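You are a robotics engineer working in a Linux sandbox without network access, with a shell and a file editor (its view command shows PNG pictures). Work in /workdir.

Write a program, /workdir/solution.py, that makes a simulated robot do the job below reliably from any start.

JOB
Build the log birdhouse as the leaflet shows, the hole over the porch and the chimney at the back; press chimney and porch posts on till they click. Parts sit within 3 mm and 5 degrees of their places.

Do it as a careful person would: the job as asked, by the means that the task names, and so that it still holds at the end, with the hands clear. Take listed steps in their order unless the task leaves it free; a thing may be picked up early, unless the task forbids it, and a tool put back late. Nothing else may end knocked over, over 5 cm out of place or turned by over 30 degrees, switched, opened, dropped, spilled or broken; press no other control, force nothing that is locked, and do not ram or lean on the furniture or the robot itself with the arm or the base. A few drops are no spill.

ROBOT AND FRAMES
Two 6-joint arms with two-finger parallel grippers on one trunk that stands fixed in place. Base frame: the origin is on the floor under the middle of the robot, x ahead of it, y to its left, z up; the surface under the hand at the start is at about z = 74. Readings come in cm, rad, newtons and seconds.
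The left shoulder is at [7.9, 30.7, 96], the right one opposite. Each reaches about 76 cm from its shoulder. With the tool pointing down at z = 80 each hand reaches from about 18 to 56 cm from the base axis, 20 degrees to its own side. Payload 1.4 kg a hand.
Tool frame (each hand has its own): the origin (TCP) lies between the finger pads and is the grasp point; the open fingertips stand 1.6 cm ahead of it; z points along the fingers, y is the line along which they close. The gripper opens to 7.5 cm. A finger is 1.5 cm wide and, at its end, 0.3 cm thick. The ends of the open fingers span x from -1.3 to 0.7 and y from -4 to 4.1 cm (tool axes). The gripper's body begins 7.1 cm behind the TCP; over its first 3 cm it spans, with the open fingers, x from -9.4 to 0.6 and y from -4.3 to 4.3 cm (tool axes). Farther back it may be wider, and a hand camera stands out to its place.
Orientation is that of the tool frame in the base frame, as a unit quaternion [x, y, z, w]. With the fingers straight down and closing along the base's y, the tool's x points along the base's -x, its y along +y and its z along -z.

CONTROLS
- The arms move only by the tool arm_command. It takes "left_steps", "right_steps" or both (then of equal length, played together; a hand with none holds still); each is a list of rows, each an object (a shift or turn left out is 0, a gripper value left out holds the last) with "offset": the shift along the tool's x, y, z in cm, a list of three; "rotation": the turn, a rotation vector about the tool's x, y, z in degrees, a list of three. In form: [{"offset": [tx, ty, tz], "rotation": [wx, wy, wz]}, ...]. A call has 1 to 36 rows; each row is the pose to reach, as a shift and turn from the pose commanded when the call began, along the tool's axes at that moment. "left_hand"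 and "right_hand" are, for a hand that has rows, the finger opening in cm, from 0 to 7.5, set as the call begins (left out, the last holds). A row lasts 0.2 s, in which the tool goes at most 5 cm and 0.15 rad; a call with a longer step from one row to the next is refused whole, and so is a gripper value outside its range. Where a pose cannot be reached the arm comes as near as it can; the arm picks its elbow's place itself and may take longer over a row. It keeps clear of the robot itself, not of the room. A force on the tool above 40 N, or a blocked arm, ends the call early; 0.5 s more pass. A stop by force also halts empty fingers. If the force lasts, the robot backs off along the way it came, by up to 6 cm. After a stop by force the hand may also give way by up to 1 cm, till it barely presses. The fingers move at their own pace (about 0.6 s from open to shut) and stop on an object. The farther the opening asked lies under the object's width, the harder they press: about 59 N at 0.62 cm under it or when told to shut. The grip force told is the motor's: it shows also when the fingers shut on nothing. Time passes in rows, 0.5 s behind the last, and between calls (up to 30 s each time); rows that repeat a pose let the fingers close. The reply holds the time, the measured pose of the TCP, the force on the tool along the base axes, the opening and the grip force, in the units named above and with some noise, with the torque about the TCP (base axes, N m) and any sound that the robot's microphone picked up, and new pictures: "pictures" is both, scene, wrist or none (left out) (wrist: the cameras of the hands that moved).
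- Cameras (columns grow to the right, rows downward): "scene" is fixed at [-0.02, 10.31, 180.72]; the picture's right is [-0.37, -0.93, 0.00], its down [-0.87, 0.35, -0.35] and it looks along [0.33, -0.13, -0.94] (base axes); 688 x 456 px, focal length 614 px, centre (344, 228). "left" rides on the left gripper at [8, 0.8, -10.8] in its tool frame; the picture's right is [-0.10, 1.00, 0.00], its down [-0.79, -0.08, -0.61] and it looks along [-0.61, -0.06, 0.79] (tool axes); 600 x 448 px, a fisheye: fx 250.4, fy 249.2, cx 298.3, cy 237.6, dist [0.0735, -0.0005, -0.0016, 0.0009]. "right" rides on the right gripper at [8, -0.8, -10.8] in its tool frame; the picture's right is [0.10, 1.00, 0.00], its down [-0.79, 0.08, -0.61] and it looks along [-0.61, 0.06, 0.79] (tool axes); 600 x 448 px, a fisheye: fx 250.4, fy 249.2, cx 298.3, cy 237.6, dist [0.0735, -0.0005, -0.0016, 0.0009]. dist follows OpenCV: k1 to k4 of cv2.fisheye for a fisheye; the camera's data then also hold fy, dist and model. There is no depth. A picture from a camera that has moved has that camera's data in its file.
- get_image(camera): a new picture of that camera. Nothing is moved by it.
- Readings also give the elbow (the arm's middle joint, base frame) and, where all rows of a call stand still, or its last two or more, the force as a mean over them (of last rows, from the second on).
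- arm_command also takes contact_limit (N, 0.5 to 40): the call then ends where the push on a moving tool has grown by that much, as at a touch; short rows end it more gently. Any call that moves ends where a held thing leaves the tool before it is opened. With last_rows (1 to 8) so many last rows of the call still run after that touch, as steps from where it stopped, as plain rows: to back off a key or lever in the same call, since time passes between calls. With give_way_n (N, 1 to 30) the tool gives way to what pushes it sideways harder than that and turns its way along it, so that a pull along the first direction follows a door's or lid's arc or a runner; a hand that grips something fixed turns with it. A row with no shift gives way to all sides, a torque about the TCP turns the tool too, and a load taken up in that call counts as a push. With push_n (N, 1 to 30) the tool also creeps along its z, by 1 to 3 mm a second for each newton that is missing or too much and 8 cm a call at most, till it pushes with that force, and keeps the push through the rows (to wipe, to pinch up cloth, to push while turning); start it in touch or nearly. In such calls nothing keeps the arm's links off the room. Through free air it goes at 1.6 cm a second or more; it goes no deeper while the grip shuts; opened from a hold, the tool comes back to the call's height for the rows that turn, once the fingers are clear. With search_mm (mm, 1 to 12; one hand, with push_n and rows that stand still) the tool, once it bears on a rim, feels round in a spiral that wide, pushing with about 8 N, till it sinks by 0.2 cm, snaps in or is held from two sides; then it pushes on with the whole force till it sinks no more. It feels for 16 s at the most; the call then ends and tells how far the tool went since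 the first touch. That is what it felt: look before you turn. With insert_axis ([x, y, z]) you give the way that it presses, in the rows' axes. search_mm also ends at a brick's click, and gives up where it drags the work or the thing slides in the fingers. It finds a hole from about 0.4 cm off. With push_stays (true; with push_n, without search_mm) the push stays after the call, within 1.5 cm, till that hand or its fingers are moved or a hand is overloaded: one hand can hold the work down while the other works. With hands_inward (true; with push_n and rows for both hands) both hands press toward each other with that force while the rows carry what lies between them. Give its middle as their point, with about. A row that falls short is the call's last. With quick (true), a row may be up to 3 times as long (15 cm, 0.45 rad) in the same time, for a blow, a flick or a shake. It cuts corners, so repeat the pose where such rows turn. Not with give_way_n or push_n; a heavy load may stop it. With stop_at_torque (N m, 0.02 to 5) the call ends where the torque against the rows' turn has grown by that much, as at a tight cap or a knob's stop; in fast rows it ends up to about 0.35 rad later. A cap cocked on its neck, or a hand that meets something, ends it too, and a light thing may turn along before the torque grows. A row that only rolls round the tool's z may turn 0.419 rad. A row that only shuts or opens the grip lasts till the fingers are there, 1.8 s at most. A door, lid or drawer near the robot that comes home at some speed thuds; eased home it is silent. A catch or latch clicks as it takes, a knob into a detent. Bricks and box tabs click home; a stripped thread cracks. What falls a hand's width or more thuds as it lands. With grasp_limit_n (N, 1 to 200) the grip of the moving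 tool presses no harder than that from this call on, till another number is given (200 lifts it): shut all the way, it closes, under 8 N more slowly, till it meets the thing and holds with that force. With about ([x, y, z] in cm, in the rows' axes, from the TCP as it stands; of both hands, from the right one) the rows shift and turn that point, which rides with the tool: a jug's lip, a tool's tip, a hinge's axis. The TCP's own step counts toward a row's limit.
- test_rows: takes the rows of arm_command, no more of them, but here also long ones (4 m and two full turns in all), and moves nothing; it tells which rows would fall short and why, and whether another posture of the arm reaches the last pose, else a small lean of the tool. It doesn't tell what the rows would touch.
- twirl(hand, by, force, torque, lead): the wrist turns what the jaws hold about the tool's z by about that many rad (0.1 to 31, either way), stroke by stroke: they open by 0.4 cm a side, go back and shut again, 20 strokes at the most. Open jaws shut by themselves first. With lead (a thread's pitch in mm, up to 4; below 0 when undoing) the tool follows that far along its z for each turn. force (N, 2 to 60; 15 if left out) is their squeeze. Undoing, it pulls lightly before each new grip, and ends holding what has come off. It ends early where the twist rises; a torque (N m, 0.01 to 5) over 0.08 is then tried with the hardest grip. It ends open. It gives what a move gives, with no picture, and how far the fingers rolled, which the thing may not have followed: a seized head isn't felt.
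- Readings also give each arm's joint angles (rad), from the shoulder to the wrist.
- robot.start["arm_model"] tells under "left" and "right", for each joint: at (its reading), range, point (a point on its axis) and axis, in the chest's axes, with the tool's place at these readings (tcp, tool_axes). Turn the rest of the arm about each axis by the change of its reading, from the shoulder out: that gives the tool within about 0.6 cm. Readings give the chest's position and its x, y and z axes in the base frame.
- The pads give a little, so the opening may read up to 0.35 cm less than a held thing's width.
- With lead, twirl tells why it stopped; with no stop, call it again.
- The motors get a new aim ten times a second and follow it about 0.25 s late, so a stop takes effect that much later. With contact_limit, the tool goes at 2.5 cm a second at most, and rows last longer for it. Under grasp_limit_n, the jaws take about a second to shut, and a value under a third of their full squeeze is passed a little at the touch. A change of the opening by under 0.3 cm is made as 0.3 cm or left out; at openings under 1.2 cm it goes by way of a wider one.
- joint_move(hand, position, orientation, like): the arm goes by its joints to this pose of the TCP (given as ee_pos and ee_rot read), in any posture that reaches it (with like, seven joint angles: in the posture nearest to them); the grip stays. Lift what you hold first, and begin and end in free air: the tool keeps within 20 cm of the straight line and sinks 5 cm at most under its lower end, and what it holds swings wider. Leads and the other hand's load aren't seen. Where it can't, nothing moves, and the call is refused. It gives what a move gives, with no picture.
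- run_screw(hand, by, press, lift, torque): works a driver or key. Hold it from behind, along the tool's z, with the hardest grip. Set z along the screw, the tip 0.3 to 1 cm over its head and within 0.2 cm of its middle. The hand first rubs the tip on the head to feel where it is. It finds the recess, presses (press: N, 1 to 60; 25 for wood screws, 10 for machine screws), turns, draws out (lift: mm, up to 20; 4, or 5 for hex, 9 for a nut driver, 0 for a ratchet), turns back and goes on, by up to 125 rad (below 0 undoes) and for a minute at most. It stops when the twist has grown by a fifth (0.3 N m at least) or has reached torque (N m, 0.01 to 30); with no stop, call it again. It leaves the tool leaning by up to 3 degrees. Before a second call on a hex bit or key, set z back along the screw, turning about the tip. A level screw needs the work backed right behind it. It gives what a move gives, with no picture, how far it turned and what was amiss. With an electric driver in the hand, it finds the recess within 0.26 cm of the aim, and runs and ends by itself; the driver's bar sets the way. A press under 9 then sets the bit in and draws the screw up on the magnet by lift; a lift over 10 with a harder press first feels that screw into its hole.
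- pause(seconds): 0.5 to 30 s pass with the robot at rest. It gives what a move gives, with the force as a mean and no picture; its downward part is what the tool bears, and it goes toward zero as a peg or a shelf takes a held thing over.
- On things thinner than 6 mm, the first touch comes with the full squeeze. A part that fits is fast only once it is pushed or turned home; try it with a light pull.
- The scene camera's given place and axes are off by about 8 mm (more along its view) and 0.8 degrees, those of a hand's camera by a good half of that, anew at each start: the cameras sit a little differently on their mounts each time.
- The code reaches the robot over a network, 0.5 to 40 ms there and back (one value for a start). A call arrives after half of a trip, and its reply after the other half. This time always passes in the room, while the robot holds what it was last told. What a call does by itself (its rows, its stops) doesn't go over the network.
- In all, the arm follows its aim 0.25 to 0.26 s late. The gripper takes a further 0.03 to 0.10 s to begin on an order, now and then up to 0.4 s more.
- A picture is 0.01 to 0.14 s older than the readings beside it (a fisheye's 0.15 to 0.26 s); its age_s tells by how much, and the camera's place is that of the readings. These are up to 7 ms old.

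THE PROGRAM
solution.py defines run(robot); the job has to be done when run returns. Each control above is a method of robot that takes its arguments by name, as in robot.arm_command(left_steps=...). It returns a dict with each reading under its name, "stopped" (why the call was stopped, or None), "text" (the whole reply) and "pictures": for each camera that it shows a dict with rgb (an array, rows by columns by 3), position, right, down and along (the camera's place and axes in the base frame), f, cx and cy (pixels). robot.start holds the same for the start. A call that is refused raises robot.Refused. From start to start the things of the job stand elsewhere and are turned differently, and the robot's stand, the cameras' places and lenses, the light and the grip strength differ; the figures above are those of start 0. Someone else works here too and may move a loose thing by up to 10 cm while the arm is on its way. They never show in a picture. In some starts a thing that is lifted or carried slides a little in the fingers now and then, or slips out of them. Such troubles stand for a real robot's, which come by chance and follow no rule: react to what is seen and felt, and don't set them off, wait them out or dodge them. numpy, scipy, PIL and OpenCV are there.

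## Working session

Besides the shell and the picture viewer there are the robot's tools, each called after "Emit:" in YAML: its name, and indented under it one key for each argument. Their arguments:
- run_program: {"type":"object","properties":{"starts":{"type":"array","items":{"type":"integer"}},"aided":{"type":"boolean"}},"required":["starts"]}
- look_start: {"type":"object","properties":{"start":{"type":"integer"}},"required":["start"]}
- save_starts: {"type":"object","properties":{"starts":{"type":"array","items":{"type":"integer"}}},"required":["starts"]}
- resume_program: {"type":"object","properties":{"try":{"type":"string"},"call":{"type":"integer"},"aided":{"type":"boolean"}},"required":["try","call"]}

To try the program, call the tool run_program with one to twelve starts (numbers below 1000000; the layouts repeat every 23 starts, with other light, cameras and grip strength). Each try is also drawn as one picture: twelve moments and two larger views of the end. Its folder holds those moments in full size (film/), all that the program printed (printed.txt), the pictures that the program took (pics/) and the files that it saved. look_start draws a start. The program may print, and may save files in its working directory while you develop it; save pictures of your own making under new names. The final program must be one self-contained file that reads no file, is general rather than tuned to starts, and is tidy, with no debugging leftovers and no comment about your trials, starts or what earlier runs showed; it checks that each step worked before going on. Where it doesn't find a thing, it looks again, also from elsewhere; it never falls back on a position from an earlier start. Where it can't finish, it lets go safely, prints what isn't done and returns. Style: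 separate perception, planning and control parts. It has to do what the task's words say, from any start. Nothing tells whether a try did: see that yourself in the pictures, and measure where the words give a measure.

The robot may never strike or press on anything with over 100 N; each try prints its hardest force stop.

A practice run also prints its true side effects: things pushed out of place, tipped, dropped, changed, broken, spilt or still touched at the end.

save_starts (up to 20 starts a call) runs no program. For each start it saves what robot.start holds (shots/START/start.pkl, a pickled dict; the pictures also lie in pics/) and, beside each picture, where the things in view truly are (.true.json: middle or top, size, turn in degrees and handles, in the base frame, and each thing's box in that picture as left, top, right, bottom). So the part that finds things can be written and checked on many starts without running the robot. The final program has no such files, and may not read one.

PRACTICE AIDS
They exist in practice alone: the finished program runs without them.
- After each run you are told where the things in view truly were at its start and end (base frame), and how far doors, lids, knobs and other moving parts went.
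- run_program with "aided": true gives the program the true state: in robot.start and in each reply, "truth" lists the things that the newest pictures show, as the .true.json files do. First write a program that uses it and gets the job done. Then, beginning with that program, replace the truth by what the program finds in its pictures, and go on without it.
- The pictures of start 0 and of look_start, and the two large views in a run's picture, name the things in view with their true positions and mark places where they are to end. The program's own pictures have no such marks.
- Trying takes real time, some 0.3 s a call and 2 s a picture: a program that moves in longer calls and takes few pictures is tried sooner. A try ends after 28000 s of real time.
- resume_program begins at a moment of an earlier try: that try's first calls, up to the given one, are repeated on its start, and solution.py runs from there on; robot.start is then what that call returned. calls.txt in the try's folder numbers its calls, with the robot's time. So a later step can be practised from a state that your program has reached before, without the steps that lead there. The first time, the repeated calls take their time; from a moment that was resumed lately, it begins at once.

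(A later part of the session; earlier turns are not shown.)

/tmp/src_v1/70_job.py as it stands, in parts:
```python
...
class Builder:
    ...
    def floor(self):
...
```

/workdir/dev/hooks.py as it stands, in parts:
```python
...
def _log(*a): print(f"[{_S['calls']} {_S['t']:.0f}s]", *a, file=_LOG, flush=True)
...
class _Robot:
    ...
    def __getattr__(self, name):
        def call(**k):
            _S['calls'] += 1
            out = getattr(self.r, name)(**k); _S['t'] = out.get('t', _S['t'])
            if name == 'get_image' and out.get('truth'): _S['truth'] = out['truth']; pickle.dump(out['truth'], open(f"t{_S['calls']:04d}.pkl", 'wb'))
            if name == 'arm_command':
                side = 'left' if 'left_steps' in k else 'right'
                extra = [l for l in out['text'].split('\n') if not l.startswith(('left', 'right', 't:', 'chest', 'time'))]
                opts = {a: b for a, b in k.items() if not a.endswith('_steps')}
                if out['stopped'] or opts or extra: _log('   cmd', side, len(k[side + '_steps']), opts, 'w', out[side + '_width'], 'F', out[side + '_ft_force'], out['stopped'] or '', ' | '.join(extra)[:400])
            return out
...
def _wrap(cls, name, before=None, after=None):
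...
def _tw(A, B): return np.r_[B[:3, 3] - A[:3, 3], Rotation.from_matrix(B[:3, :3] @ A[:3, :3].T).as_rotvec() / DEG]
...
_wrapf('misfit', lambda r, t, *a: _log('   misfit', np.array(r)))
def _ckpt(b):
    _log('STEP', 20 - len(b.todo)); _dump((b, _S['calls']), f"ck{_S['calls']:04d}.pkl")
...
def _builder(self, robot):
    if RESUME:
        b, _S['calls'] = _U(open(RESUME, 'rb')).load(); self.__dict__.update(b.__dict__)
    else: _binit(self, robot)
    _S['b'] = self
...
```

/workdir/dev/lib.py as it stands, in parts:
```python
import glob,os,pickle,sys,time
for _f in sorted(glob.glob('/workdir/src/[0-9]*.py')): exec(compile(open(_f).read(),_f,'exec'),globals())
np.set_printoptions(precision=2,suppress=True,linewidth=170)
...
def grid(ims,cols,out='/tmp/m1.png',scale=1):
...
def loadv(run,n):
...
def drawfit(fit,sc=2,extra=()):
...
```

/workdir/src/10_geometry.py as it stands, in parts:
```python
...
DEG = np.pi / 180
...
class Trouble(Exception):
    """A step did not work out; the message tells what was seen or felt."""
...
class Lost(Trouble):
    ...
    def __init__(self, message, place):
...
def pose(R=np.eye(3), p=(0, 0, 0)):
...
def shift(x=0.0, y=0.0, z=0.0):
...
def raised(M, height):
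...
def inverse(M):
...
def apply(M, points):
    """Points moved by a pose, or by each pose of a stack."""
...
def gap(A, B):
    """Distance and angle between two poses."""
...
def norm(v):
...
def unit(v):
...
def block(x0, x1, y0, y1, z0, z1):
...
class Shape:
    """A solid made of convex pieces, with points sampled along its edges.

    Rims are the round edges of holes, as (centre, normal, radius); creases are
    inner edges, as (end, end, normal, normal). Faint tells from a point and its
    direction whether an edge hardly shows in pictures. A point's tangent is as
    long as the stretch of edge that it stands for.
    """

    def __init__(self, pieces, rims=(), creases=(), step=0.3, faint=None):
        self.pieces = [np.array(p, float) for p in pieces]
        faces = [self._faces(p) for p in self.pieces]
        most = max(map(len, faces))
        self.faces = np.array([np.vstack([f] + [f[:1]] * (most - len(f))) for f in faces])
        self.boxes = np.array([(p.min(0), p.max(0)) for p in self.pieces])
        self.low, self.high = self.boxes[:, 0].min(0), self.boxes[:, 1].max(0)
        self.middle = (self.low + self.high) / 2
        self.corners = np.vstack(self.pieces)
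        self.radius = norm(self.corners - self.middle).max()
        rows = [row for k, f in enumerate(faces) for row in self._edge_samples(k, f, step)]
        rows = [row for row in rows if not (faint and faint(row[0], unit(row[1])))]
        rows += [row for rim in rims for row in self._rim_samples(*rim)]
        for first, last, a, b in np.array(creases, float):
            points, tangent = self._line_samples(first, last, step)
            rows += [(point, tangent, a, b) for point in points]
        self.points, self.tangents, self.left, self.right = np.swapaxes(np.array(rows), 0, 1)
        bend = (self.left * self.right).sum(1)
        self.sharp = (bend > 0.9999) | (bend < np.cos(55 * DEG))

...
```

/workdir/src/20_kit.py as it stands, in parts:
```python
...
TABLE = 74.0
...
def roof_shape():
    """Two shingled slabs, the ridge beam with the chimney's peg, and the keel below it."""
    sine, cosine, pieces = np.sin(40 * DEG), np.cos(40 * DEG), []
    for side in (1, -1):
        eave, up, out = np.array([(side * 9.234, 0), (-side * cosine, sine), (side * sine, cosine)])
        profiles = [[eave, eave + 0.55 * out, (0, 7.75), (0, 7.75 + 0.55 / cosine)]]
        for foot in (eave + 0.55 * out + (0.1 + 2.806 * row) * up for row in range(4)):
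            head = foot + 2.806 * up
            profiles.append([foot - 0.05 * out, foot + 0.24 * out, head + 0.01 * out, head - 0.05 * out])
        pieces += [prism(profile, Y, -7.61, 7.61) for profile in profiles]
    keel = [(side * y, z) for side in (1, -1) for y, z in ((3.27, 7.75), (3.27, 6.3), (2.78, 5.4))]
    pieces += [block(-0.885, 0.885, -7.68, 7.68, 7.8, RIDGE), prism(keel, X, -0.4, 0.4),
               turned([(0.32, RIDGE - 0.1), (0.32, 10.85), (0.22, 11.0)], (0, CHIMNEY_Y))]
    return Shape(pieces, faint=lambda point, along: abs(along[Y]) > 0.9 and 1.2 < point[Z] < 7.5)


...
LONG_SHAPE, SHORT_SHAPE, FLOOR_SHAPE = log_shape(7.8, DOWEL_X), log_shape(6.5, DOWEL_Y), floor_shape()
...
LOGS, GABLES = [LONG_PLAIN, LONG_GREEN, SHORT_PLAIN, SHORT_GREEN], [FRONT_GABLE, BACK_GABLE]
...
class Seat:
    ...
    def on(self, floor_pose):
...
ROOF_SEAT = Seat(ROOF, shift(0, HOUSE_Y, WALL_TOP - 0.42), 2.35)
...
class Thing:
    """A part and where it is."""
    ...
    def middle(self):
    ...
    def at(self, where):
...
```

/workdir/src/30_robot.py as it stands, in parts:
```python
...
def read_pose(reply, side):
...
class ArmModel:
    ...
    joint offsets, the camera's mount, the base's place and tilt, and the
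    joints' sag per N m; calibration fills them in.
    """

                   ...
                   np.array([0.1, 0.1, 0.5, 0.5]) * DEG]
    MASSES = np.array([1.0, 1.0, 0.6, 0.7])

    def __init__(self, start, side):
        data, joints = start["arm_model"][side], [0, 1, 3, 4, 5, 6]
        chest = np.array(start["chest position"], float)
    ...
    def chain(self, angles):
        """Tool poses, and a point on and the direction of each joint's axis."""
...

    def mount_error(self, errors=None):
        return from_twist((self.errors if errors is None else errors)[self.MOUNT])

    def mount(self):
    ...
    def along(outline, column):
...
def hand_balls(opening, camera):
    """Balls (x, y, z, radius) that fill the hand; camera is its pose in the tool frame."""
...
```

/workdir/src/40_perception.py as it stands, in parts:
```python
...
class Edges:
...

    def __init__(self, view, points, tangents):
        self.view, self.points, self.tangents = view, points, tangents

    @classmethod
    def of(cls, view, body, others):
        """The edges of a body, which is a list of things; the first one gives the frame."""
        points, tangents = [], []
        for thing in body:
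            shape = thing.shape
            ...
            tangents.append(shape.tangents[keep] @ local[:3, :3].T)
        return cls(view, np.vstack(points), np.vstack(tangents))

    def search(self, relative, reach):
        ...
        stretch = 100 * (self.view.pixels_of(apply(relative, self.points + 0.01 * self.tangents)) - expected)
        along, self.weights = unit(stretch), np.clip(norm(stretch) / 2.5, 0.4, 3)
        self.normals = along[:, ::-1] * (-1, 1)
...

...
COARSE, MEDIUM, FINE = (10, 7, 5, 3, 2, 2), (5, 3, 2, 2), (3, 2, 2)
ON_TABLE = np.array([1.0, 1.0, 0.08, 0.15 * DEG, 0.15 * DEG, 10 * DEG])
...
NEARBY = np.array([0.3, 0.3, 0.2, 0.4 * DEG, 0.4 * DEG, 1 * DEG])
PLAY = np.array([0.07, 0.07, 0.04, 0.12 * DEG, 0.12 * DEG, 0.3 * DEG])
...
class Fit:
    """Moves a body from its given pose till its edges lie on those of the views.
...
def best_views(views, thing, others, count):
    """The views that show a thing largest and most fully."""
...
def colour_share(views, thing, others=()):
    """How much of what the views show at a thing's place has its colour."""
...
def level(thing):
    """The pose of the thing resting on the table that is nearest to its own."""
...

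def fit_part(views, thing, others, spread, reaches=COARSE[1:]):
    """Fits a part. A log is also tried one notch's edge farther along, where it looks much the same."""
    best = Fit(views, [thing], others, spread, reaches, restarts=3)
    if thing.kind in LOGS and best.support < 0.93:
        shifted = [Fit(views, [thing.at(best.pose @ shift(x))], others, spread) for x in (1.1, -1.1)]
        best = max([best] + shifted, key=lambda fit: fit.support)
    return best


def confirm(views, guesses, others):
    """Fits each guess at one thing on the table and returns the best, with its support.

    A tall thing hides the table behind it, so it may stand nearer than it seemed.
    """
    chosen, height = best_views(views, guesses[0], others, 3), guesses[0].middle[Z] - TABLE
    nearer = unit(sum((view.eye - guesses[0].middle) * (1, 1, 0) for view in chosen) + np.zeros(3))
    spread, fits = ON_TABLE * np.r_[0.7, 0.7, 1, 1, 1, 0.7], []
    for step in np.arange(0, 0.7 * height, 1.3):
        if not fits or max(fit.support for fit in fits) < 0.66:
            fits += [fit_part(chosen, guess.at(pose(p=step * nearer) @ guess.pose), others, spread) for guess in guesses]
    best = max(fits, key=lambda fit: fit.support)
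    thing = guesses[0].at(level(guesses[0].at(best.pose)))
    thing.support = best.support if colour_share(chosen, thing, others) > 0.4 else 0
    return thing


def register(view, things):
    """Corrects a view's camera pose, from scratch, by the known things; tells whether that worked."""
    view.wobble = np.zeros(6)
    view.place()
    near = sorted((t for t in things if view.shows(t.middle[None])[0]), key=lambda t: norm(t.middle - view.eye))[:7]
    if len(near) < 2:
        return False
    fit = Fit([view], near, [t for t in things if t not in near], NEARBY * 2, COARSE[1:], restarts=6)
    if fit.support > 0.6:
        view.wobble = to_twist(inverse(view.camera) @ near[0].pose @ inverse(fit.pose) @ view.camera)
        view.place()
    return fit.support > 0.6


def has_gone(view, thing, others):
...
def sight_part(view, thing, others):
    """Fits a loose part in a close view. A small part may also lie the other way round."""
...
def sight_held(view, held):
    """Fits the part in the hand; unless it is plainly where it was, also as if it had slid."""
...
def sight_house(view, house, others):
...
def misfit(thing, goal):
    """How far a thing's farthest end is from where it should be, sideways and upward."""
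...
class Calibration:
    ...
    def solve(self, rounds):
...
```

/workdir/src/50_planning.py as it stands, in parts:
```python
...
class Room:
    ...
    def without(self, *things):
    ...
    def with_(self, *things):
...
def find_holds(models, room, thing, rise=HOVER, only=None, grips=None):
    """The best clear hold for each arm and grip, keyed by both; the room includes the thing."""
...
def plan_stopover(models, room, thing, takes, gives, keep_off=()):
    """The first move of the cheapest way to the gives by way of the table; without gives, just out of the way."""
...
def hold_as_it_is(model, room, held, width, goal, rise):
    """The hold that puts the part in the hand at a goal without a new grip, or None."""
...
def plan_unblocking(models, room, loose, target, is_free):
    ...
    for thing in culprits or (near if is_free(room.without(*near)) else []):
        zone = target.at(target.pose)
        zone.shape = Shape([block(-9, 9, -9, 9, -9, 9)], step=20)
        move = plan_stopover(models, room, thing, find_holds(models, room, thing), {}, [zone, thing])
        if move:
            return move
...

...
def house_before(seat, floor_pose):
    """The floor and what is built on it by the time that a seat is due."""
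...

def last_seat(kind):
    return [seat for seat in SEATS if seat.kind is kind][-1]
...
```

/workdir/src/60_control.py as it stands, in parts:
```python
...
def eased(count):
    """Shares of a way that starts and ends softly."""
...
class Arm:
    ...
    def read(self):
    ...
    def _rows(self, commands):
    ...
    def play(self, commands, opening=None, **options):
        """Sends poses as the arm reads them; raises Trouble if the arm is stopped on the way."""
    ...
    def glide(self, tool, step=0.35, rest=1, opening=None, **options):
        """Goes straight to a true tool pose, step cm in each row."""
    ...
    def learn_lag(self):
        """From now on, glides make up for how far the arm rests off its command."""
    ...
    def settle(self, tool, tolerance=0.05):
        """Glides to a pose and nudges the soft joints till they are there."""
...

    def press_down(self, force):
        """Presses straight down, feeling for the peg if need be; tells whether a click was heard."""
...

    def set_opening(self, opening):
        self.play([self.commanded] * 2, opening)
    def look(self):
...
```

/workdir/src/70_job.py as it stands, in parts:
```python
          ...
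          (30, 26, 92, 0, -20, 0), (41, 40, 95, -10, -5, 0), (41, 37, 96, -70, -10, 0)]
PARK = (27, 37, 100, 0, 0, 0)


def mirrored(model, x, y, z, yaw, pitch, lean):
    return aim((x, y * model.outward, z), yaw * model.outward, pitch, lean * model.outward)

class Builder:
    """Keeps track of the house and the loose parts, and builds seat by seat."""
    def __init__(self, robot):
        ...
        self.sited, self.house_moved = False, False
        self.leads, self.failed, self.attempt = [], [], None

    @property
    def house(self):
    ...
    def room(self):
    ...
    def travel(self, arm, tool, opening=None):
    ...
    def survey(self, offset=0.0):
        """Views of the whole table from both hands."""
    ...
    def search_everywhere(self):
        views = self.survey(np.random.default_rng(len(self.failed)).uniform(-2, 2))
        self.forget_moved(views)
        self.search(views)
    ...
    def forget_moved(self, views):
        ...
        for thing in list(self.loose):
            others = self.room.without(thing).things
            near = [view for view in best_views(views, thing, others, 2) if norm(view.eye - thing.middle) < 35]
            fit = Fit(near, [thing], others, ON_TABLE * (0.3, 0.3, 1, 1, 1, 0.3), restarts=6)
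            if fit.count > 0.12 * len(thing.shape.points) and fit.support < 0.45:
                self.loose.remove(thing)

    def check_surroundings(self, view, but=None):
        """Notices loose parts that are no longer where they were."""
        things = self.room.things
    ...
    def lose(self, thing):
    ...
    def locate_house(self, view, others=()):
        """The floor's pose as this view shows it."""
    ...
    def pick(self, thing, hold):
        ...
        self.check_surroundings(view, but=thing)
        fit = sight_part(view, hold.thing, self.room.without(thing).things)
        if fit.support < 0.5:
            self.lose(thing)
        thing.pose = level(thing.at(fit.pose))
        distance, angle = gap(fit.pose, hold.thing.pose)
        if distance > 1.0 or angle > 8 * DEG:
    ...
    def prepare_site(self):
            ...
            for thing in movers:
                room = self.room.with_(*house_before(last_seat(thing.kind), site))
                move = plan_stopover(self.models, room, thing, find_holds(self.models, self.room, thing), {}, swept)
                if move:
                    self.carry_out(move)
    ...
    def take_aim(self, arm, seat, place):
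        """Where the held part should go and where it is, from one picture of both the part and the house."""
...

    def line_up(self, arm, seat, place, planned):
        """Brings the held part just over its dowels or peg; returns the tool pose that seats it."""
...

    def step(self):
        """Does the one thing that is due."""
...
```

View /tmp/m1.png

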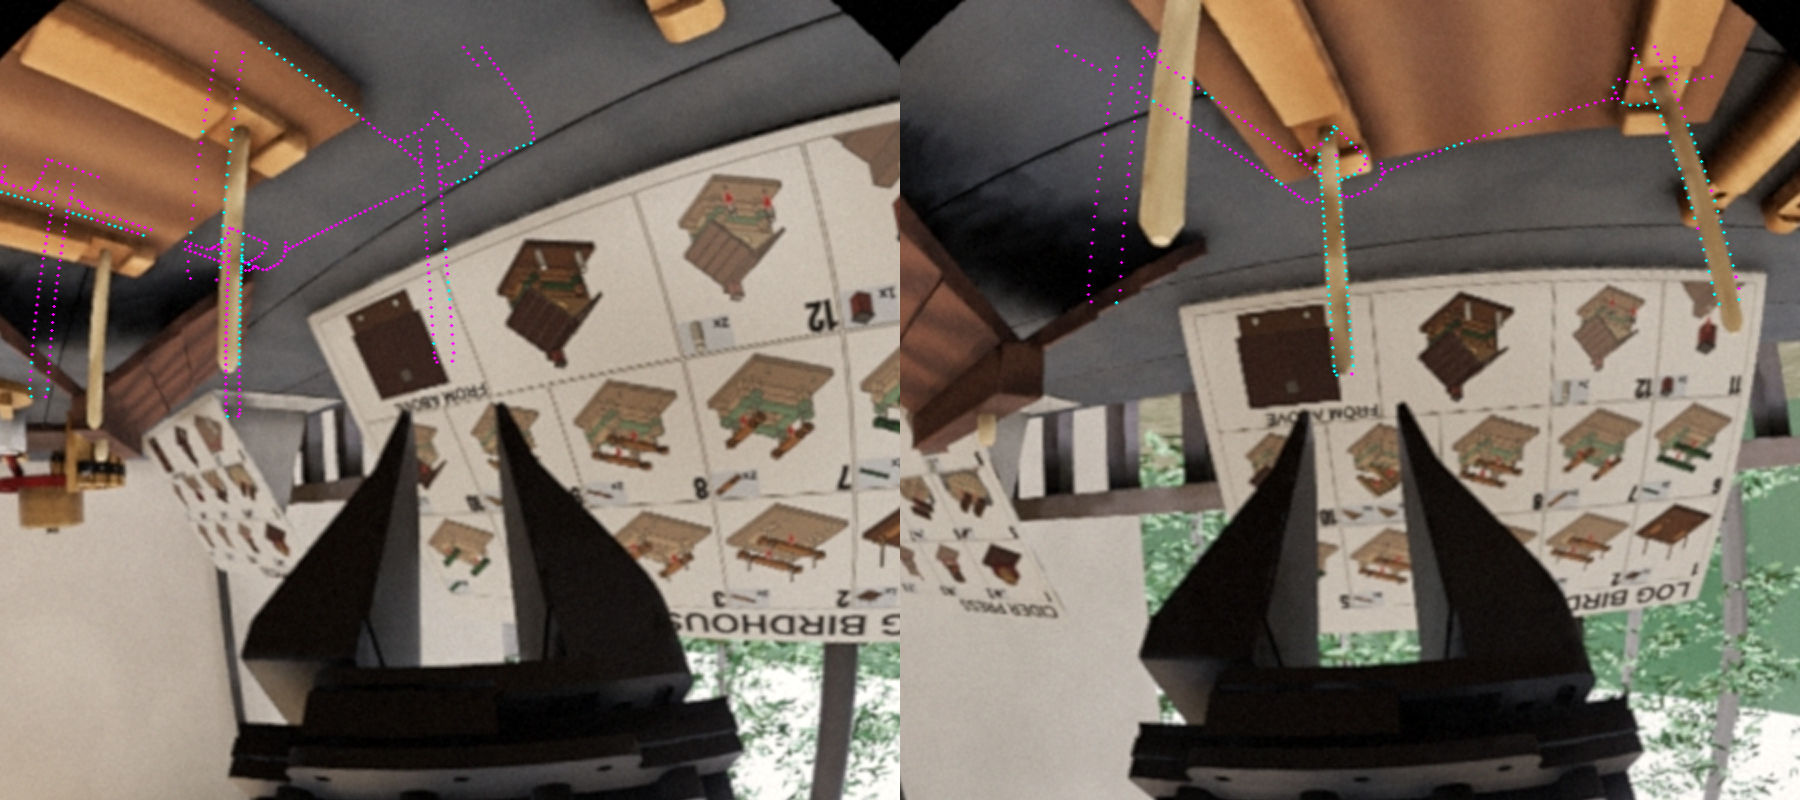

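```bash
cd /workdir; rm -rf /tmp/src_v2; cp -r src /tmp/src_v2; cat > /tmp/e.py <<'E'
import sys
def sub(f,a,b,n=1):
    p='/workdir/'+f; s=open(p).read(); assert s.count(a)==n,(f,a[:60],s.count(a)); open(p,'w').write(s.replace(a,b))
def between(f,a,b,new):
    p='/workdir/'+f; s=open(p).read(); i=s.index(a); j=s.index(b,i); open(p,'w').write(s[:i]+new+s[j:])
G,K,R,P,L,C,J,H=['src/10_geometry.py','src/20_kit.py','src/30_robot.py','src/40_perception.py','src/50_planning.py','src/60_control.py','src/70_job.py','dev/hooks.py']
E
cat > /tmp/p.py <<'E'
from e import *
sub(G,'''    inner edges, as (end, end, normal, normal). Faint tells from a point and its
    direction whether an edge hardly shows in pictures. A point's tangent is as
    long as the stretch of edge that it stands for.''','''    inner edges, as (end, end, normal, normal). Clarity tells from a point and its
    direction how well an edge shows in pictures, from 0 to 1. A point's tangent
    is as long as the stretch of edge that it stands for.''')
sub(G,"step=0.3, faint=None):","step=0.3, clarity=lambda point, along: 1.0):")
sub(G,"        rows = [row for row in rows if not (faint and faint(row[0], unit(row[1])))]\n","")
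sub(G,'''        self.points, self.tangents, self.left, self.right = np.swapaxes(np.array(rows), 0, 1)
''','''        clarities = np.array([clarity(row[0], unit(row[1])) for row in rows])
        self.points, self.tangents, self.left, self.right = np.swapaxes(np.array(rows)[clarities > 0], 0, 1)
        self.clarity = clarities[clarities > 0]
''')
sub(K,'''    return Shape(pieces, faint=lambda point, along: abs(along[Y]) > 0.9 and 1.2 < point[Z] < 7.5)
''','''
    def clarity(point, along):
        if abs(along[Y]) < 0.9 or point[Z] < 1.2:
            return 1.0
        return 0.3 if point[Z] > 7.5 else 0.0

    return Shape(pieces, clarity=clarity)
''')
sub(P,'''    def __init__(self, view, points, tangents):
        self.view, self.points, self.tangents = view, points, tangents
''','''    def __init__(self, view, points, tangents, clarity=1.0):
        self.view, self.points, self.tangents, self.clarity = view, points, tangents, clarity
''')
sub(P,"        points, tangents = [], []\n","        points, tangents, clarity = [], [], []\n")
sub(P,"        return cls(view, np.vstack(points), np.vstack(tangents))","            clarity.append(shape.clarity[keep])\n        return cls(view, np.vstack(points), np.vstack(tangents), np.concatenate(clarity))")
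sub(P,"unit(stretch), np.clip(norm(stretch) / 2.5, 0.4, 3)","unit(stretch), self.clarity * np.clip(norm(stretch) / 2.5, 0.4, 3)")
between(P,"def fit_part(","def register(",'''def fit_part(views, thing, others, spread, reaches=COARSE[1:]):
    """Fits a part. A log is also tried one notch's edge farther along, where it looks much the same."""
    best = Fit(views, [thing], others, spread, reaches, restarts=3)
    if thing.kind in LOGS and best.support < 0.93:
        shifted = [Fit(views, [thing.at(best.pose @ shift(x))], others, spread) for x in (1.1, -1.1)]
        best = max([best] + shifted, key=lambda fit: fit.support)
    return best


def support_for(views, thing, others):
    """How well the views confirm a thing, when each camera may be a little off."""
    fits = [Fit([view], [thing], others, NEARBY * 1.3, MEDIUM, restarts=6) for view in views]
    return sum(fit.support * fit.count for fit in fits) / (sum(fit.count for fit in fits) + 1)


def other_length(views, log, others):
    """The log of the other length, flush with this one at one end, if the views show rather that; else None."""
    kind = next(kind for kind in LOGS if kind.colour == log.kind.colour and kind is not log.kind)
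    extra = LONG_SHAPE.high[X] - SHORT_SHAPE.high[X]
    fit = max((Fit(views, [Thing(kind, log.pose @ shift(x))], others) for x in (extra, -extra)),
              key=lambda fit: fit.support)
    rival = Thing(kind, level(Thing(kind, fit.pose)))
    return rival if fit.support > 0.5 and support_for(views, rival, others) > support_for(views, log, others) else None


def confirm(views, guesses, others):
    """Fits each guess at one thing on the table and returns the best, with its support.

    A tall thing hides the table behind it, so it may stand nearer than it seemed.
    """
    chosen, height = best_views(views, guesses[0], others, 3), guesses[0].middle[Z] - TABLE
    nearer = unit(sum((view.eye - guesses[0].middle) * (1, 1, 0) for view in chosen) + np.zeros(3))
    spread, fits = ON_TABLE * np.r_[0.7, 0.7, 1, 1, 1, 0.7], []
    for step in np.arange(0, 0.7 * height, 1.3):
        if not fits or max(fit.support for fit in fits) < 0.66:
            fits += [fit_part(chosen, guess.at(pose(p=step * nearer) @ guess.pose), others, spread) for guess in guesses]
    best = max(fits, key=lambda fit: fit.support)
    thing = guesses[0].at(level(guesses[0].at(best.pose)))
    thing.support = best.support if colour_share(chosen, thing, others) > 0.4 else 0
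    if 0.4 < thing.support < 0.8 and thing.shape.radius > 5:
        thing.support = max(thing.support, support_for(chosen, thing, others) - 0.05)
    if thing.kind in LOGS and 0.5 < thing.support < 0.92 and other_length(chosen, thing, others):
        thing.support = 0
    return thing


''')
sub(R,'''    MASSES = np.array([1.0, 1.0, 0.6, 0.7])
''','''    MASSES = np.array([1.0, 1.0, 0.6, 0.7])
    SOFTNESS = np.array([0.15] * 3 + [3.1] * 3) * DEG       # how far each motor gives way, per N m
''')
sub(R,'''    def mount_error(self''','''    def pressing(self, angles, point, forces):
        """Joint angles to command so that the soft arm keeps its posture and presses straight down on a point."""
        _, points, axes = self.chain(angles)
        torques = (np.cross(point - points, (0, 0, -0.01)) * axes).sum(1)
        return angles + np.outer(forces, torques * (self.SOFTNESS + np.r_[0, self.errors[self.SAG], 0]))

    def mount_error(self''')
between(C,"    def press_down(","    def set_opening(",'''    def press_down(self, point, force):
        """Presses straight down on a point of the held part and eases off again; tells whether it clicked."""
        forces = force * np.r_[eased(9), 1, 1, 1, 1 - eased(7), 0]
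        postures = self.model.pressing(self.model.solve(self.commanded)[0], point, forces)
        self.play(list(self.model.chain(postures)[0]))
        return "click" in self.reply["text"]

    def stand_still(self):
        """Lets the arm come to rest and gets fresh readings."""
        self.trim = np.eye(4)
        self.play([self.commanded] * 3)

''')
sub(J,'''        self.leads, self.failed, self.attempt = [], [], None
''','''        self.leads, self.failed, self.attempt = [], [], None
        self.surveys, self.redone, self.unclicked = 0, set(), []
''')
sub(J,'''        views = self.survey(np.random.default_rng(len(self.failed)).uniform(-2, 2))
''','''        self.surveys += 1
        views = self.survey(2.5 * np.sin(2 * self.surveys))
''')
sub(J,'''            if fit.count > 0.12 * len(thing.shape.points) and fit.support < 0.45:
                self.loose.remove(thing)
''','''            if fit.count > 0.12 * len(thing.shape.points):
                absent = fit.support < 0.45 and support_for(near, thing, others) < 0.55
                if absent or thing.kind in LOGS and fit.support < 0.9 and other_length(near, thing, others):
                    self.loose.remove(thing)
''')
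sub(J,'''        fit = sight_part(view, hold.thing, self.room.without(thing).things)
        if fit.support < 0.5:
            self.lose(thing)
        thing.pose = level(thing.at(fit.pose))
''','''        others = self.room.without(thing).things
        fit = sight_part(view, hold.thing, others)
        if fit.support < 0.5:
            self.lose(thing)
        thing.pose = level(thing.at(fit.pose))
        if thing.kind in LOGS and fit.support < 0.9 and other_length([view], thing, others):
            self.lose(thing)
''')
sub(J,'''                room = self.room.with_(*house_before(last_seat(thing.kind), site))
                move = plan_stopover(self.models, room, thing, find_holds(self.models, self.room, thing), {}, swept)
''','''                room = self.room.with_(bulk(house_before(last_seat(thing.kind), site), 1.0))
                takes = find_holds(self.models, self.room, thing)
                move = plan_stopover(self.models, room, thing, takes, {}, swept + [thing])
''')
sub(L,'''def last_seat(kind):''','''def bulk(things, margin):
    """A block round some things, square to the first of them."""
    corners = np.vstack([apply(inverse(things[0].pose) @ thing.pose, thing.shape.corners) for thing in things])
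    zone = things[0].at(things[0].pose)
    zone.shape = Shape([block(*np.c_[corners.min(0) - margin, corners.max(0) + margin].ravel())], step=20)
    return zone


def last_seat(kind):''')
sub(L,'''        zone = target.at(target.pose)
        zone.shape = Shape([block(-9, 9, -9, 9, -9, 9)], step=20)
        move = plan_stopover(models, room, thing, find_holds(models, room, thing), {}, [zone, thing])
''','''        move = plan_stopover(models, room, thing, find_holds(models, room, thing), {}, [bulk([target], 7), thing])
''')
between(J,"    def line_up(","    def step(self)",'''    def line_up(self, arm, seat, place, planned, nearer):
        """Brings the held part just over its dowels or peg, so much nearer to the camera than they seem to be.

        Returns the tool pose that seats it.
        """
        tool, probe = planned, pose(p=nearer * unit(planned[:3, X] * (1, 1, 0)))
        for height in (1.0, 0.6, 0.6, 0.6):
            tool, before = probe @ self.take_aim(arm, seat, place)[0] @ inverse(arm.held.pose), tool
            distance, angle = gap(tool, before)
            if height < 1 and distance < 0.25 and angle < 1.5 * DEG:
                break
            if distance > 0.8 or angle > 4 * DEG:
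                if not hold_as_it_is(arm.model, self.room, arm.held, arm.grip_width, seat.on(self.floor.pose), seat.entry):
                    raise Trouble(f"the {seat.kind.name} has slid too far in the hand")
                arm.glide(raised(tool, seat.entry + 1.6))
            arm.glide(raised(tool, seat.entry + height + 0.3))
            arm.learn_lag()
            arm.glide(raised(tool, seat.entry + height))
        arm.settle(raised(tool, seat.entry + 0.3))
        return tool

    def thread(self, arm, seat, place, tool):
        """Lowers the lined-up part to its seat, and looks on the way whether it has gone on."""
        arm.glide(raised(tool, seat.entry - 1.0), step=0.2)
        goal, part = self.take_aim(arm, seat, place)
        aside, above = misfit(part, goal)
        if above > seat.entry - 0.4 or aside > (1.0 if seat.clicks else 0.3):
            return False
        way = goal[:3, 3] - part.pose[:3, 3]
        tool = pose(p=way * (0, 0, 1) if seat.clicks else way) @ arm.tool
        arm.glide(raised(tool, -0.15), step=0.5)
        return arm.tool[Z, 3] < tool[Z, 3] + 0.45

    def insert(self, arm, seat, hold):
        """Puts the held part on its seat, presses it home if it is one that clicks, and lets go."""
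        self.attempt = hold
        bearer_pose = self.floor.pose @ seat.bearer.pose if seat.bearer else self.floor.pose
        place, tool = inverse(bearer_pose) @ hold.thing.pose, hold.tool
        self.travel(arm, raised(tool, seat.entry + 2.2))
        for nearer in PEG_PROBES if seat.clicks else DOWEL_PROBES:
            tool = self.line_up(arm, seat, place, tool, nearer)
            if self.thread(arm, seat, place, tool):
                break
            arm.glide(raised(tool, seat.entry + 1.6))
        else:
            raise Trouble(f"the {seat.kind.name} does not go on")
        foot = (arm.read @ arm.held.pose)[:3, 3]
        if seat.clicks and not any(arm.press_down(foot, force) for force in PRESSES):
            self.unclicked.append(seat)
        tool = arm.tool
        arm.set_opening(hold.opening)
        held, arm.held = arm.held, None
        self.built[seat] = seat.on(self.floor.pose)
        arm.glide(raised(tool, seat.entry + 2.2), step=1.0)
        self.check_seat(arm, seat, held, hold)

    def check_seat(self, arm, seat, held, hold):
        """Makes sure that a part just let go sits where it belongs; else takes it off for another try."""
        view, part = arm.look(), self.built[seat]
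        floor_pose = self.locate_house(view)
        house = [thing.at(floor_pose @ inverse(self.floor.pose) @ thing.pose) for thing in self.house if thing is not part]
        goal = seat.on(floor_pose)
        fit = Fit([view], [goal], house, PLAY * (2, 2, 4, 8, 8, 4), MEDIUM, restarts=6)
        aside, above = misfit(part.at(fit.pose), goal.pose)
        self.note(seat, fit, aside, above)
        if seat is ROOF_SEAT and fit.support > 0.5:
            part.pose = self.floor.pose @ inverse(floor_pose) @ fit.pose

    def note(self, *a):
        pass

''')
sub(J,'''PARK = (27, 37, 100, 0, 0, 0)
''','''PARK = (27, 37, 100, 0, 0, 0)
# One picture leaves the depth uncertain, so further tries at a seat aim nearer to the camera or farther from it.
DOWEL_PROBES, PEG_PROBES = (0.0, 0.0, 0.15, -0.15, 0.0), (0.2, 0.55, -0.15, 0.85, 0.35, -0.5)
PRESSES = (12, 18, 24, 30, 35)  # newtons, tried in turn till the click comes
''')
E
cd /tmp && python3 p.py && cd /workdir && grep -h SEAT runs/019_start[124]/log.txt | awk '{print $4,$6,$7,$8,$9,$10}' | sort -n | awk '{printf "%s | ", $0} NR%3==0{print ""}'; sed -i 's/^_bear = /def _fresh(b):\n    for k, v in dict(surveys=0, redone=set(), unclicked=[]).items(): b.__dict__.setdefault(k, v)\n_bear = /; s/self.__dict__.update(b.__dict__)/self.__dict__.update(b.__dict__); _fresh(self)/' dev/hooks.py
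python3 - <<'E'
import sys; sys.path.insert(0,'/tmp')
from e import *
sub(H,"if not l.startswith(('left', 'right', 't:', 'chest', 'time'))]","if not l.startswith(('left', 'right', 't:', 'chest', 'time'))]\n                if _S.get('pressing'): _log('     F', out[side + '_ft_force'], read_pose(out, side)[:3, 3])")
sub(H,"def _ckpt(b):","_wrap(Arm, 'press_down', lambda a, p, f: _log('   press', f, a.tool[:3, 3]), lambda a, r, p, f: _log('   pressed', r, a.tool[:3, 3]))\ndef _ckpt(b):")
E
./build dev 019_start1/ck0605.pkl
```

```text
0 0.90/147 [ 0.12 -0.13] [-0.02 | 0 0.90/163 [ 0.06 -0.03] [ | 0 0.91/176 [ 0.18 -0.02] [ | 
1 0.90/176 [ 0.04 -0.03] [ | 1 0.93/175 [ 0.1 -0.06] [ | 1 0.95/167 [ 0.09 -0.1 ] | 
2 0.90/160 [ 0.09 -0.06] [ | 2 0.92/164 [ 0.02 -0.06] [-0. | 2 0.93/169 [ 0.04 -0.08] [ | 
3 0.87/163 [ 0.06 -0.03] [ | 3 0.89/159 [ 0.02 -0.03] [-0.01 | 3 0.92/160 [0.08 0.31] [ 0.05 | 
4 0.82/176 [ 0.06 -0.03] [-0.03 | 4 0.88/176 [0.06 0.47] [ 0.01 | 4 0.91/168 [0.08 0.07] [-0.02 0.06 | 
5 0.88/175 [0.12 0.02] [-0.05 0.09 | 5 0.89/171 [ 0.04 -0.07] [ | 5 0.92/173 [ 0.07 -0.07] [ | 
6 0.92/168 [ 0.1 -0.09] [ | 6 0.93/168 [ 0.05 -0.08] [ | 6 0.95/168 [ 0.04 -0.06] [ | 
7 0.90/167 [ 0.06 -0.05] [ | 7 0.94/169 [0.11 0.19] [ 0.1 | 7 0.94/169 [0.14 0.23] [ 0.15 | 
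8 0.71/182 [0.06 0.17] [0.02 0.02 | 8 0.92/176 [0.05 0.04] [ 0.09 | 8 0.92/180 [ 0.06 -0.07] [ | 
9 0.88/181 [ 0.08 -0.07] [ | 9 0.91/183 [ 0.12 -0.08] [-0. | 9 0.92/172 [ 0.04 -0.11] [ | 
10 0.92/168 [0.04 0.15] [ 0.01 | 10 0.93/168 [ 0.03 -0.02] [ | 10 0.93/168 [ 0.07 -0.01] [ | 
11 0.93/166 [ 0.03 -0.06] [-0.04 | 11 0.93/167 [ 0.07 -0.07] [ | 11 0.93/168 [ 0.05 -0.05] [ | 
12 0.76/183 [0.08 0.25] [ 0.01 | 12 0.91/176 [ 0.09 -0.07] [ | 12 0.93/183 [ 0.06 -0.06] [ | 
13 0.74/190 [0.08 0.22] [-0.05 0.01 | 13 0.90/179 [ 0.07 -0.03] [-0.03 | 13 0.90/180 [ 0.04 -0.06] [ | 
14 0.90/67 [0.23 0.11] [-0.01 0.21 | 14 0.92/136 [0.12 0.06] [-0.04 0.18 | 14 0.94/120 [0.05 0.07] [ 0.05 | 
15 0.88/84 [0.25 0.19] [-0.07 0.28 | 15 0.90/136 [0.09 0.07] [ 0.02 | 15 0.97/124 [0.03 0.03] [-0.03 0.01 | 
16 0.70/458 [0.03 0. ] [ | 16 0.80/436 [ 0.07 -0.03] [ | 2609 solution.py
```

Emit:
resume_program:
  try: "019_start1"
  call: 605
  aided: true

```text
start 1: the program ran to its end; ended at 1008 s after 107 calls; force stops 0; side effects: cabin post0 is still touched; picture: runs/021_start1/film.png
truly, at the start (base frame, cm): birdhouse floor middle [52.0, -2.3, 79.4], turned -96.0 degrees; long plain log middle [35.5, 0.8, 75.0], turned -108.0 degrees; long plain log middle [56.8, 11.8, 75.0], turned 0.0 degrees; short plain log middle [37.8, -16.3, 75.0], turned -10.0 degrees; short plain log middle [38.0, -21.5, 75.0], turned 0.0 degrees; long plain log middle [36.7, 11.1, 75.0], turned 1.0 degrees; long plain log middle [57.5, 15.5, 75.0], turned 0.0 degrees; short green log middle [38.5, -26.7, 75.0], turned -11.0 degrees; short green log middle [52.8, -37.9, 75.0], turned 2.0 degrees; long green log middle [38.2, 16.6, 75.0], turned 12.0 degrees; long green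 log middle [59.7, 29.3, 75.0], turned -8.0 degrees; short plain log middle [36.3, -32.2, 75.0], turned 7.0 degrees; short plain log middle [37.4, -39.5, 75.0], turned 28.0 degrees; long plain log middle [38.4, 23.7, 75.0], turned -6.0 degrees; long plain log middle [57.1, 22.8, 75.0], turned 1.0 degrees; gable with a hole middle [41.7, 31.2, 77.7], turned -4.0 degrees
truly, at the end (base frame, cm): birdhouse floor middle [44.7, -3.6, 79.4], turned -76.0 degrees; long plain log middle [42.9, -4.0, 76.6], turned -76.0 degrees; short plain log middle [45.6, 2.4, 81.6], turned 14.0 degrees; short plain log middle [48.2, -8.3, 77.6], turned 14.0 degrees; long plain log middle [42.9, -4.0, 82.6], turned -77.0 degrees; long plain log middle [51.0, -2.0, 78.6], turned -76.0 degrees; short green log middle [45.6, 2.3, 79.6], turned 15.0 degrees; short green log middle [48.3, -8.4, 79.6], turned 14.0 degrees; long green log middle [43.0, -4.0, 80.6], turned -76.0 degrees; long green log middle [51.0, -1.9, 80.6], turned -76.0 degrees; short plain log middle [45.7, 2.3, 77.6], turned 14.0 degrees; short plain log middle [48.3, -8.4, 81.6], turned 14.0 degrees; long plain log middle [43.0, -4.1, 78.6], turned -76.0 degrees; long plain log middle [51.1, -1.9, 76.6], turned -77.0 degrees; gable with a hole middle [43.0, -4.1, 87.2], turned -76.0 degrees; birdhouse roof middle [47.2, -3.0, 88.7], turned -76.0 degrees
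Setback: the right arm stopped: out of reach.
Setback: the right hand has no clear way.
Setback: the right hand has no clear way.
Setback: the right hand has no clear way.
Setback: the right hand has no clear way.
Setback: the right hand has no clear way.
Setback: the right hand has no clear way.
Setback: the right hand has no clear way.
Not in place: 2 x porch post
todo 2 calls 712 cpu 13
```

```bash
cd /workdir; cut -c1-250 runs/021_start1/log.txt | sed -n '10,130p' | grep -v "^\S* \S*      glide miss .*XX" | head -120
```

```text
[615 864s]      glide miss [-0.12 -0.02  0.02 -0.02 -0.11  0.27] F [0.0, 0.7, -0.9]
[615 864s]  insert 17 right [50.1 -2.2] pitch 55 w2.5/4.2 c0.1
[618 873s]    look right [49.56 -2.44 98.53]
[618 873s]    held sup 0.85/36 [-0.13 -0.05  0.07  0.1  -0.02 -0.44] 0.1s
[618 873s]    house sup 0.79/247 [-0.03 -0.16  0.03 -0.08  0.   -0.19] 0.2s
[619 874s]      glide miss [ 0.17 -0.13 -0.15 -0.09  0.41  0.01] F [0.9, 1.6, 0.1]
[620 875s]      glide miss [-0.07 -0.1   0.    0.05  0.01  0.07] F [0.8, 0.5, 0.8]
[621 875s]    look right [49.01 -2.59 97.3 ]
[621 875s]    held sup 0.88/35 [ 0.04 -0.03 -0.02  0.1  -0.13 -0.27] 0.0s
[621 875s]    house sup 0.74/258 [-0.11  0.16  0.1  -0.05 -0.03  0.28] 0.2s
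[622 876s]      glide miss [-0.08 -0.08  0.03 -0.13 -0.15 -0.11] F [-0.5, -0.1, 0.1]
[623 878s]      glide miss [-0.02  0.05  0.08 -0.06 -0.3   0.05] F [0.5, -0.3, 1.4]
[624 878s]    look right [48.96 -2.23 97.08]
[624 878s]    held sup 0.88/35 [ 0.01  0.01 -0.02  0.03 -0.06  0.01] 0.0s
[624 878s]    house sup 0.77/231 [-0.11 -0.01 -0.01 -0.08 -0.05 -0.04] 0.2s
[626 880s]      settle 2 [-0.02 -0.01 -0.   -0.06 -0.19  0.05]
[627 882s]      glide miss [ 0.13  0.03  0.1  -0.17 -0.04 -0.25] F [0.8, -0.7, 1.4]
[628 882s]    look right [49.04 -2.25 95.38]
[628 882s]    held sup 0.78/35 [ 0.    0.01  0.    0.08 -0.11 -0.01] 0.1s
[628 882s]    house sup 0.80/212 [ 0.16 -0.    0.11 -0.16  0.34  0.27] 0.2s
[628 882s]    misfit [0.37 0.27]
[629 883s]      glide miss [ 0.19  0.06  0.34  0.36 -0.47 -0.11] F [-1.4, -1.3, 2.8]
[629 883s]    press 12 [49.23 -2.19 95.3 ]
[630 887s]    pressed False [49.34 -2.29 95.37]
[630 887s]    press 18 [49.34 -2.29 95.37]
[631 892s]    cmd right 20 {} w 2.32 F [-1.1, -2.0, -0.3]  heard: snap
[631 892s]    pressed False [49.18 -2.16 95.22]
[631 892s]    press 24 [49.18 -2.16 95.22]
[632 896s]    pressed False [49.26 -2.22 95.25]
[632 896s]    press 30 [49.26 -2.22 95.25]
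[633 901s]    pressed False [49.31 -2.26 95.2 ]
[633 901s]    press 35 [49.31 -2.26 95.2 ]
[634 906s]    pressed False [49.2  -2.11 95.18]
[635 907s]    cmd right 2 {'right_hand': 4.2} w 4.22 F [-0.8, -1.6, 0.8]  
[636 908s]      glide miss [ 0.26  0.24 -0.11  0.41  0.05  0.21] F [0.0, 0.1, -0.9]
[637 908s]    look right [49.46 -1.87 98.53]
[637 908s]    house sup 0.74/295 [ 0.18 -0.05  0.09 -0.15 -0.05 -0.62] 0.2s
[637 908s]    misfit [0.01 0.18]
[637 908s]    SEAT 17 sup 0.88/133 [0.01 0.18] [-0.01  0.06  0.27 -0.07 -0.2   0.06]
[637 908s] STEP 18
[637 908s]  pick porch post left [34.2 42.2] pitch 20 w1.6/3.3 c0.3
[641 917s]    cmd left 11 {'left_hand': 3.3} w 3.28 F [0.8, -0.3, -0.1]  
[642 917s]    look left [33.82 42.13 79.35]
[642 917s]    part porch post sup 0.93/110 [-0.01  0.06  0.28  0.02 -0.05 -0.1 ] 0.0s
[643 919s]      glide miss [-0.16  0.01  0.08  0.11  0.26 -0.06] F [0.0, -0.4, 0.2]
[644 920s]      glide miss [ 0.08  0.02 -0.04  0.02  0.02 -0.08] F [-0.1, 0.2, 0.7]
[645 921s]      glide miss [ 0.04  0.   -0.01  0.   -0.1   0.03] F [0.5, 0.3, -0.2]
[646 922s]    cmd left 2 {'left_hand': 0.0} w 1.44 F [0.7, 0.5, 0.7]  
[647 924s]      glide miss [ 0.03 -0.1  -0.22  0.01  0.05 -0.08] F [0.2, -0.1, -0.6]
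[647 924s]  set_down left [ 30.5 -13.5] pitch 20 w1.6/3.3 c0.3
[650 931s]    look left [ 30.57 -13.32  79.43]
[651 933s]      glide miss [-0.03 -0.02  0.12  0.02 -0.16 -0.1 ] F [-0.6, 0.7, 0.1]
[652 935s]      glide miss [-0.08  0.12  0.01  0.19 -0.15 -0.02] F [-1.0, 1.1, 3.5]
[653 936s]    cmd left 2 {'left_hand': 3.3} w 3.34 F [-0.1, -1.0, -0.4]  
[654 938s]      glide miss [-0.13 -0.   -0.2   0.28  0.25 -0.08] F [0.3, -0.2, -0.4]
[655 938s]    look left [ 30.35 -13.31  79.17]
[655 938s]    part porch post sup 0.93/110 [-0.34  0.06  0.15 -0.07 -0.01  0.1 ] 0.0s
[655 938s] STEP 18
[655 938s]  pick porch post right [ 30.1 -13.4] pitch -35 w1.6/3.3 c0.4
[659 950s]    cmd right 27 {'right_hand': 3.3} w 3.32 F [-1.3, 0.1, 0.6]  
[660 950s]    look right [ 30.36 -12.81  79.41]
[660 950s]    part porch post sup 0.87/110 [ 0.15 -0.19  0.13  0.04 -0.02 -0.01] 0.0s
[661 952s]      glide miss [ 0.14 -0.02  0.    0.15 -0.37 -0.06] F [0.5, 0.4, -0.4]
[662 953s]      glide miss [-0.01  0.04  0.07 -0.08  0.06 -0.03] F [0.1, 0.4, 0.8]
[663 954s]      glide miss [-0.04 -0.03  0.58 -0.61  0.03 -0.11] F [-1.8, -0.2, 9.7]
[664 955s]    cmd right 2 {'right_hand': 0.0} w 1.42 F [0.5, 1.2, 5.0]  
[665 957s]      glide miss [-0.08 -0.03 -0.24  0.    0.13 -0.05] F [0.2, 0.5, -0.6]
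[665 957s]  insert 18 right [ 37.8 -10.5] pitch 55 w1.6/3.3 c0.3
[668 965s]    look right [ 36.84 -10.79  81.82]
[668 965s]    held sup 0.79/52 [-0.34  0.    0.41  0.12  0.82 -0.12] 0.4s
[668 965s]    house sup 0.72/765 [-0.02 -0.11 -0.25 -0.1   0.51  0.23] 0.4s
[669 967s]      glide miss [ 0.04  0.04 -0.08 -0.2   0.4  -0.27] F [0.0, 0.2, 0.1]
[670 968s]      glide miss [-0.12 -0.05  0.01  0.19 -0.27  0.4 ] F [-1.3, -0.4, 0.5]
[671 968s]    look right [ 35.96 -11.12  80.35]
[671 968s]    held sup 0.77/58 [-0.01 -0.02  0.02  0.16 -0.34 -0.12] 0.1s
[671 968s]    house sup 0.74/713 [-0.06  0.12 -0.29 -0.27  0.45  0.23] 0.4s
[673 971s]      settle 2 [ 0.04  0.02  0.04  0.13 -0.1   0.26]
[674 973s]      glide miss [ 0.19  0.03  0.23  0.27 -0.43  0.05] F [-3.1, -1.5, 6.5]
[675 973s]    look right [ 36.2  -10.93  78.55]
[675 973s]    held sup 0.85/56 [-0.08 -0.    0.04  0.06  0.06 -0.04] 0.1s
[675 973s]    house sup 0.77/537 [ 0.08 -0.09 -0.28 -0.26  0.21 -0.2 ] 0.3s
[675 973s]    misfit [0.07 0.22]
[676 974s]      glide miss [ 0.17  0.08  0.32  0.07 -0.66 -0.25] F [-4.1, -2.6, 5.5]
[676 974s]    press 12 [ 36.37 -10.85  78.51]
[677 979s]    pressed False [ 36.48 -10.97  78.53]
[677 979s]    press 18 [ 36.48 -10.97  78.53]
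[678 983s]    pressed False [ 36.48 -10.86  78.56]
[678 983s]    press 24 [ 36.48 -10.86  78.56]
[679 988s]    pressed False [ 36.58 -10.89  78.48]
[679 988s]    press 30 [ 36.58 -10.89  78.48]
[680 990s]    cmd right 20 {} w 1.42 F [-1.2, -1.1, 24.0]  heard: snap
[680 990s] TROUBLE Trouble the right arm stopped: out of reach
[682 992s] TROUBLE Trouble the right arm stopped: out of reach
[682 992s] STEP 18
[683 992s]    look right [ 35.41 -11.35  77.33]
[683 992s]    held sup 0.80/56 [ 0.01  0.02 -0.08 -0.06 -0.04 -0.01] 0.1s
[683 992s]  insert 18 right [ 37.8 -10.6] pitch 56 w1.5/3.2 c0.4
[684 992s] TROUBLE Trouble the right hand has no clear way
[686 994s] TROUBLE Trouble the right arm stopped: out of reach
[686 994s] STEP 18
[687 994s]    look right [ 35.41 -11.36  77.33]
[687 994s]    held sup 0.80/51 [ 0.01  0.   -0.01  0.04 -0.04 -0.05] 0.1s
[687 994s]  insert 18 right [ 37.8 -10.6] pitch 55 w1.5/3.2 c0.4
[688 994s] TROUBLE Trouble the right hand has no clear way
[690 996s] TROUBLE Trouble the right arm stopped: out of reach
[690 996s] STEP 18
[691 996s]    look right [ 35.41 -11.36  77.33]
[691 996s]    held sup 0.80/50 [ 0.03 -0.   -0.01  0.06 -0.12 -0.08] 0.1s
[691 996s]  insert 19 right [35.3 -0.8] pitch 55 w1.5/3.2 c0.2
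[692 996s] TROUBLE Trouble the right hand has no clear way
[694 998s] TROUBLE Trouble the right arm stopped: out of reach
[694 998s] STEP 18
[695 998s]    look right [ 35.41 -11.37  77.32]
[695 998s]    held sup 0.76/53 [-0.03  0.01 -0.02  0.01  0.07 -0.03] 0.1s
[695 998s]  insert 19 right [35.3 -0.8] pitch 55 w1.5/3.2 c0.3
[696 998s] TROUBLE Trouble the right hand has no clear way
[698 1000s] TROUBLE Trouble the right arm stopped: out of reach
[698 1000s] STEP 18
[699 1000s]    look right [ 35.41 -11.37  77.32]
[699 1000s]    held sup 0.76/52 [-0.03  0.    0.01  0.03  0.18 -0.03] 0.1s
```

```bash
cd /workdir; cat > /tmp/t.py <<'E'
from lib import *
run='021_start1'; ims=[]
v,held,house,loose=loadv(run,660)
post=min(loose,key=lambda t:norm(t.middle-v.tool[:3,3])); f=sight_part(v,post,house); print(f.pose[:3,3],post.pose[:3,3],v.tool[:3,3],np.degrees(v.model.solve(v.read)[0]))
tool=raised(v.tool,-3.5+0.13-0.1); balls=hand_balls(3.3,v.model.mount()); pts=apply(tool,balls[:,:3])
print('table',(pts[:,2]-balls[:,3]-TABLE).min(),balls[(pts[:,2]-balls[:,3]).argmin()])
for t in house[:3]+loose:
    d=t.shape.distance(apply(inverse(t.pose),pts),5)-balls[:,3]; print(t.kind.name,d.min().round(2),balls[d.argmin()])
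ims.append(drawfit(f,2)[:800,150:1050])
v,held,house,loose=loadv(run,671); part=held.at(v.tool@held.pose)
f=sight_house(v,house,[part]); ims.append(drawfit(f,2,[sight_held(v,held)])[:800,150:1050])
grid(ims,2)
E
./py /tmp/t.py
cat > dev/exp.py <<'E'
# ---- experiment ----
def _step(self):
    arm = self.arms[self.models[1]]; r = arm.reply = _S['robot'].start
    _log(r['text'])
    def show(tag): _log(tag, arm.read[:3, 3], arm.reply['right_ft_force'], arm.reply['stopped'], arm.reply['t'], [l for l in arm.reply['text'].split('\n') if not l.startswith(('left', 'right_', 'chest', 'right joints', 't:'))])
    show('start')
    target = raised(arm.read, 0.1)
    try:
        arm.reply = arm.robot.joint_move(hand='right', position=target[:3, 3].tolist(), orientation=Rotation.from_matrix(target[:3, :3]).as_quat().tolist(), like=r['right_joint angles'])
    except arm.robot.Refused as e: _log('refused', e)
    show('joint_move'); arm.commanded = target; _log(_tw(target, arm.read))
    for force in (24, 27, 30, 35):
        postures = arm.model.pressing(arm.model.solve(target)[0], target[:3, 3], force * eased(9))
        _log(force, arm.model.chain(postures)[0][-1][:3, 3], np.degrees(postures[-1]), np.degrees(arm.model.lowest), arm.robot.test_rows(**arm._rows(list(arm.model.chain(postures)[0])))['text'])
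    arm.set_opening(3.3); show('open')
    arm.play([raised(target, h) for h in (1, 2, 3, 3)]); show('up'); _log(_tw(arm.commanded, arm.read))
    for _ in range(2):
        target = raised(arm.commanded, 0.5)
        arm.reply = arm.robot.joint_move(hand='right', position=target[:3, 3].tolist(), orientation=Rotation.from_matrix(target[:3, :3]).as_quat().tolist(), like=arm.reply['right_joint angles'])
        arm.commanded = target; show('jm'); _log(_tw(target, arm.read)); arm.stand_still(); _log(_tw(target, arm.read))
    raise SystemExit
Builder.step = _step
E
./build dev 021_start1/ck0655.pkl exp; sed -n 678,682p runs/021_start1/calls.txt
```

```text
[ 30.29 -16.05  74.93] [ 30.14 -15.86  74.8 ] [ 30.36 -12.81  79.41] [ 51.36  39.55  77.37  10.51 -20.46  31.5 ]
table 0.3874026381357396 [-0.35  1.78  1.48  0.13]
floor 0.5 [ -4.4   0.  -17.5   4.5]
long plain log 0.5 [ -4.4   0.  -17.5   4.5]
long plain log 0.5 [ -4.4   0.  -17.5   4.5]
porch post 0.5 [ -4.4   0.  -17.5   4.5]
porch post 0.5 [ -4.4   0.  -17.5   4.5]
2631 solution.py
678 983.1 s arm_command
679 987.6 s arm_command
680 989.9 s arm_command
681 991.0 s arm_command
682 991.7 s arm_command
```

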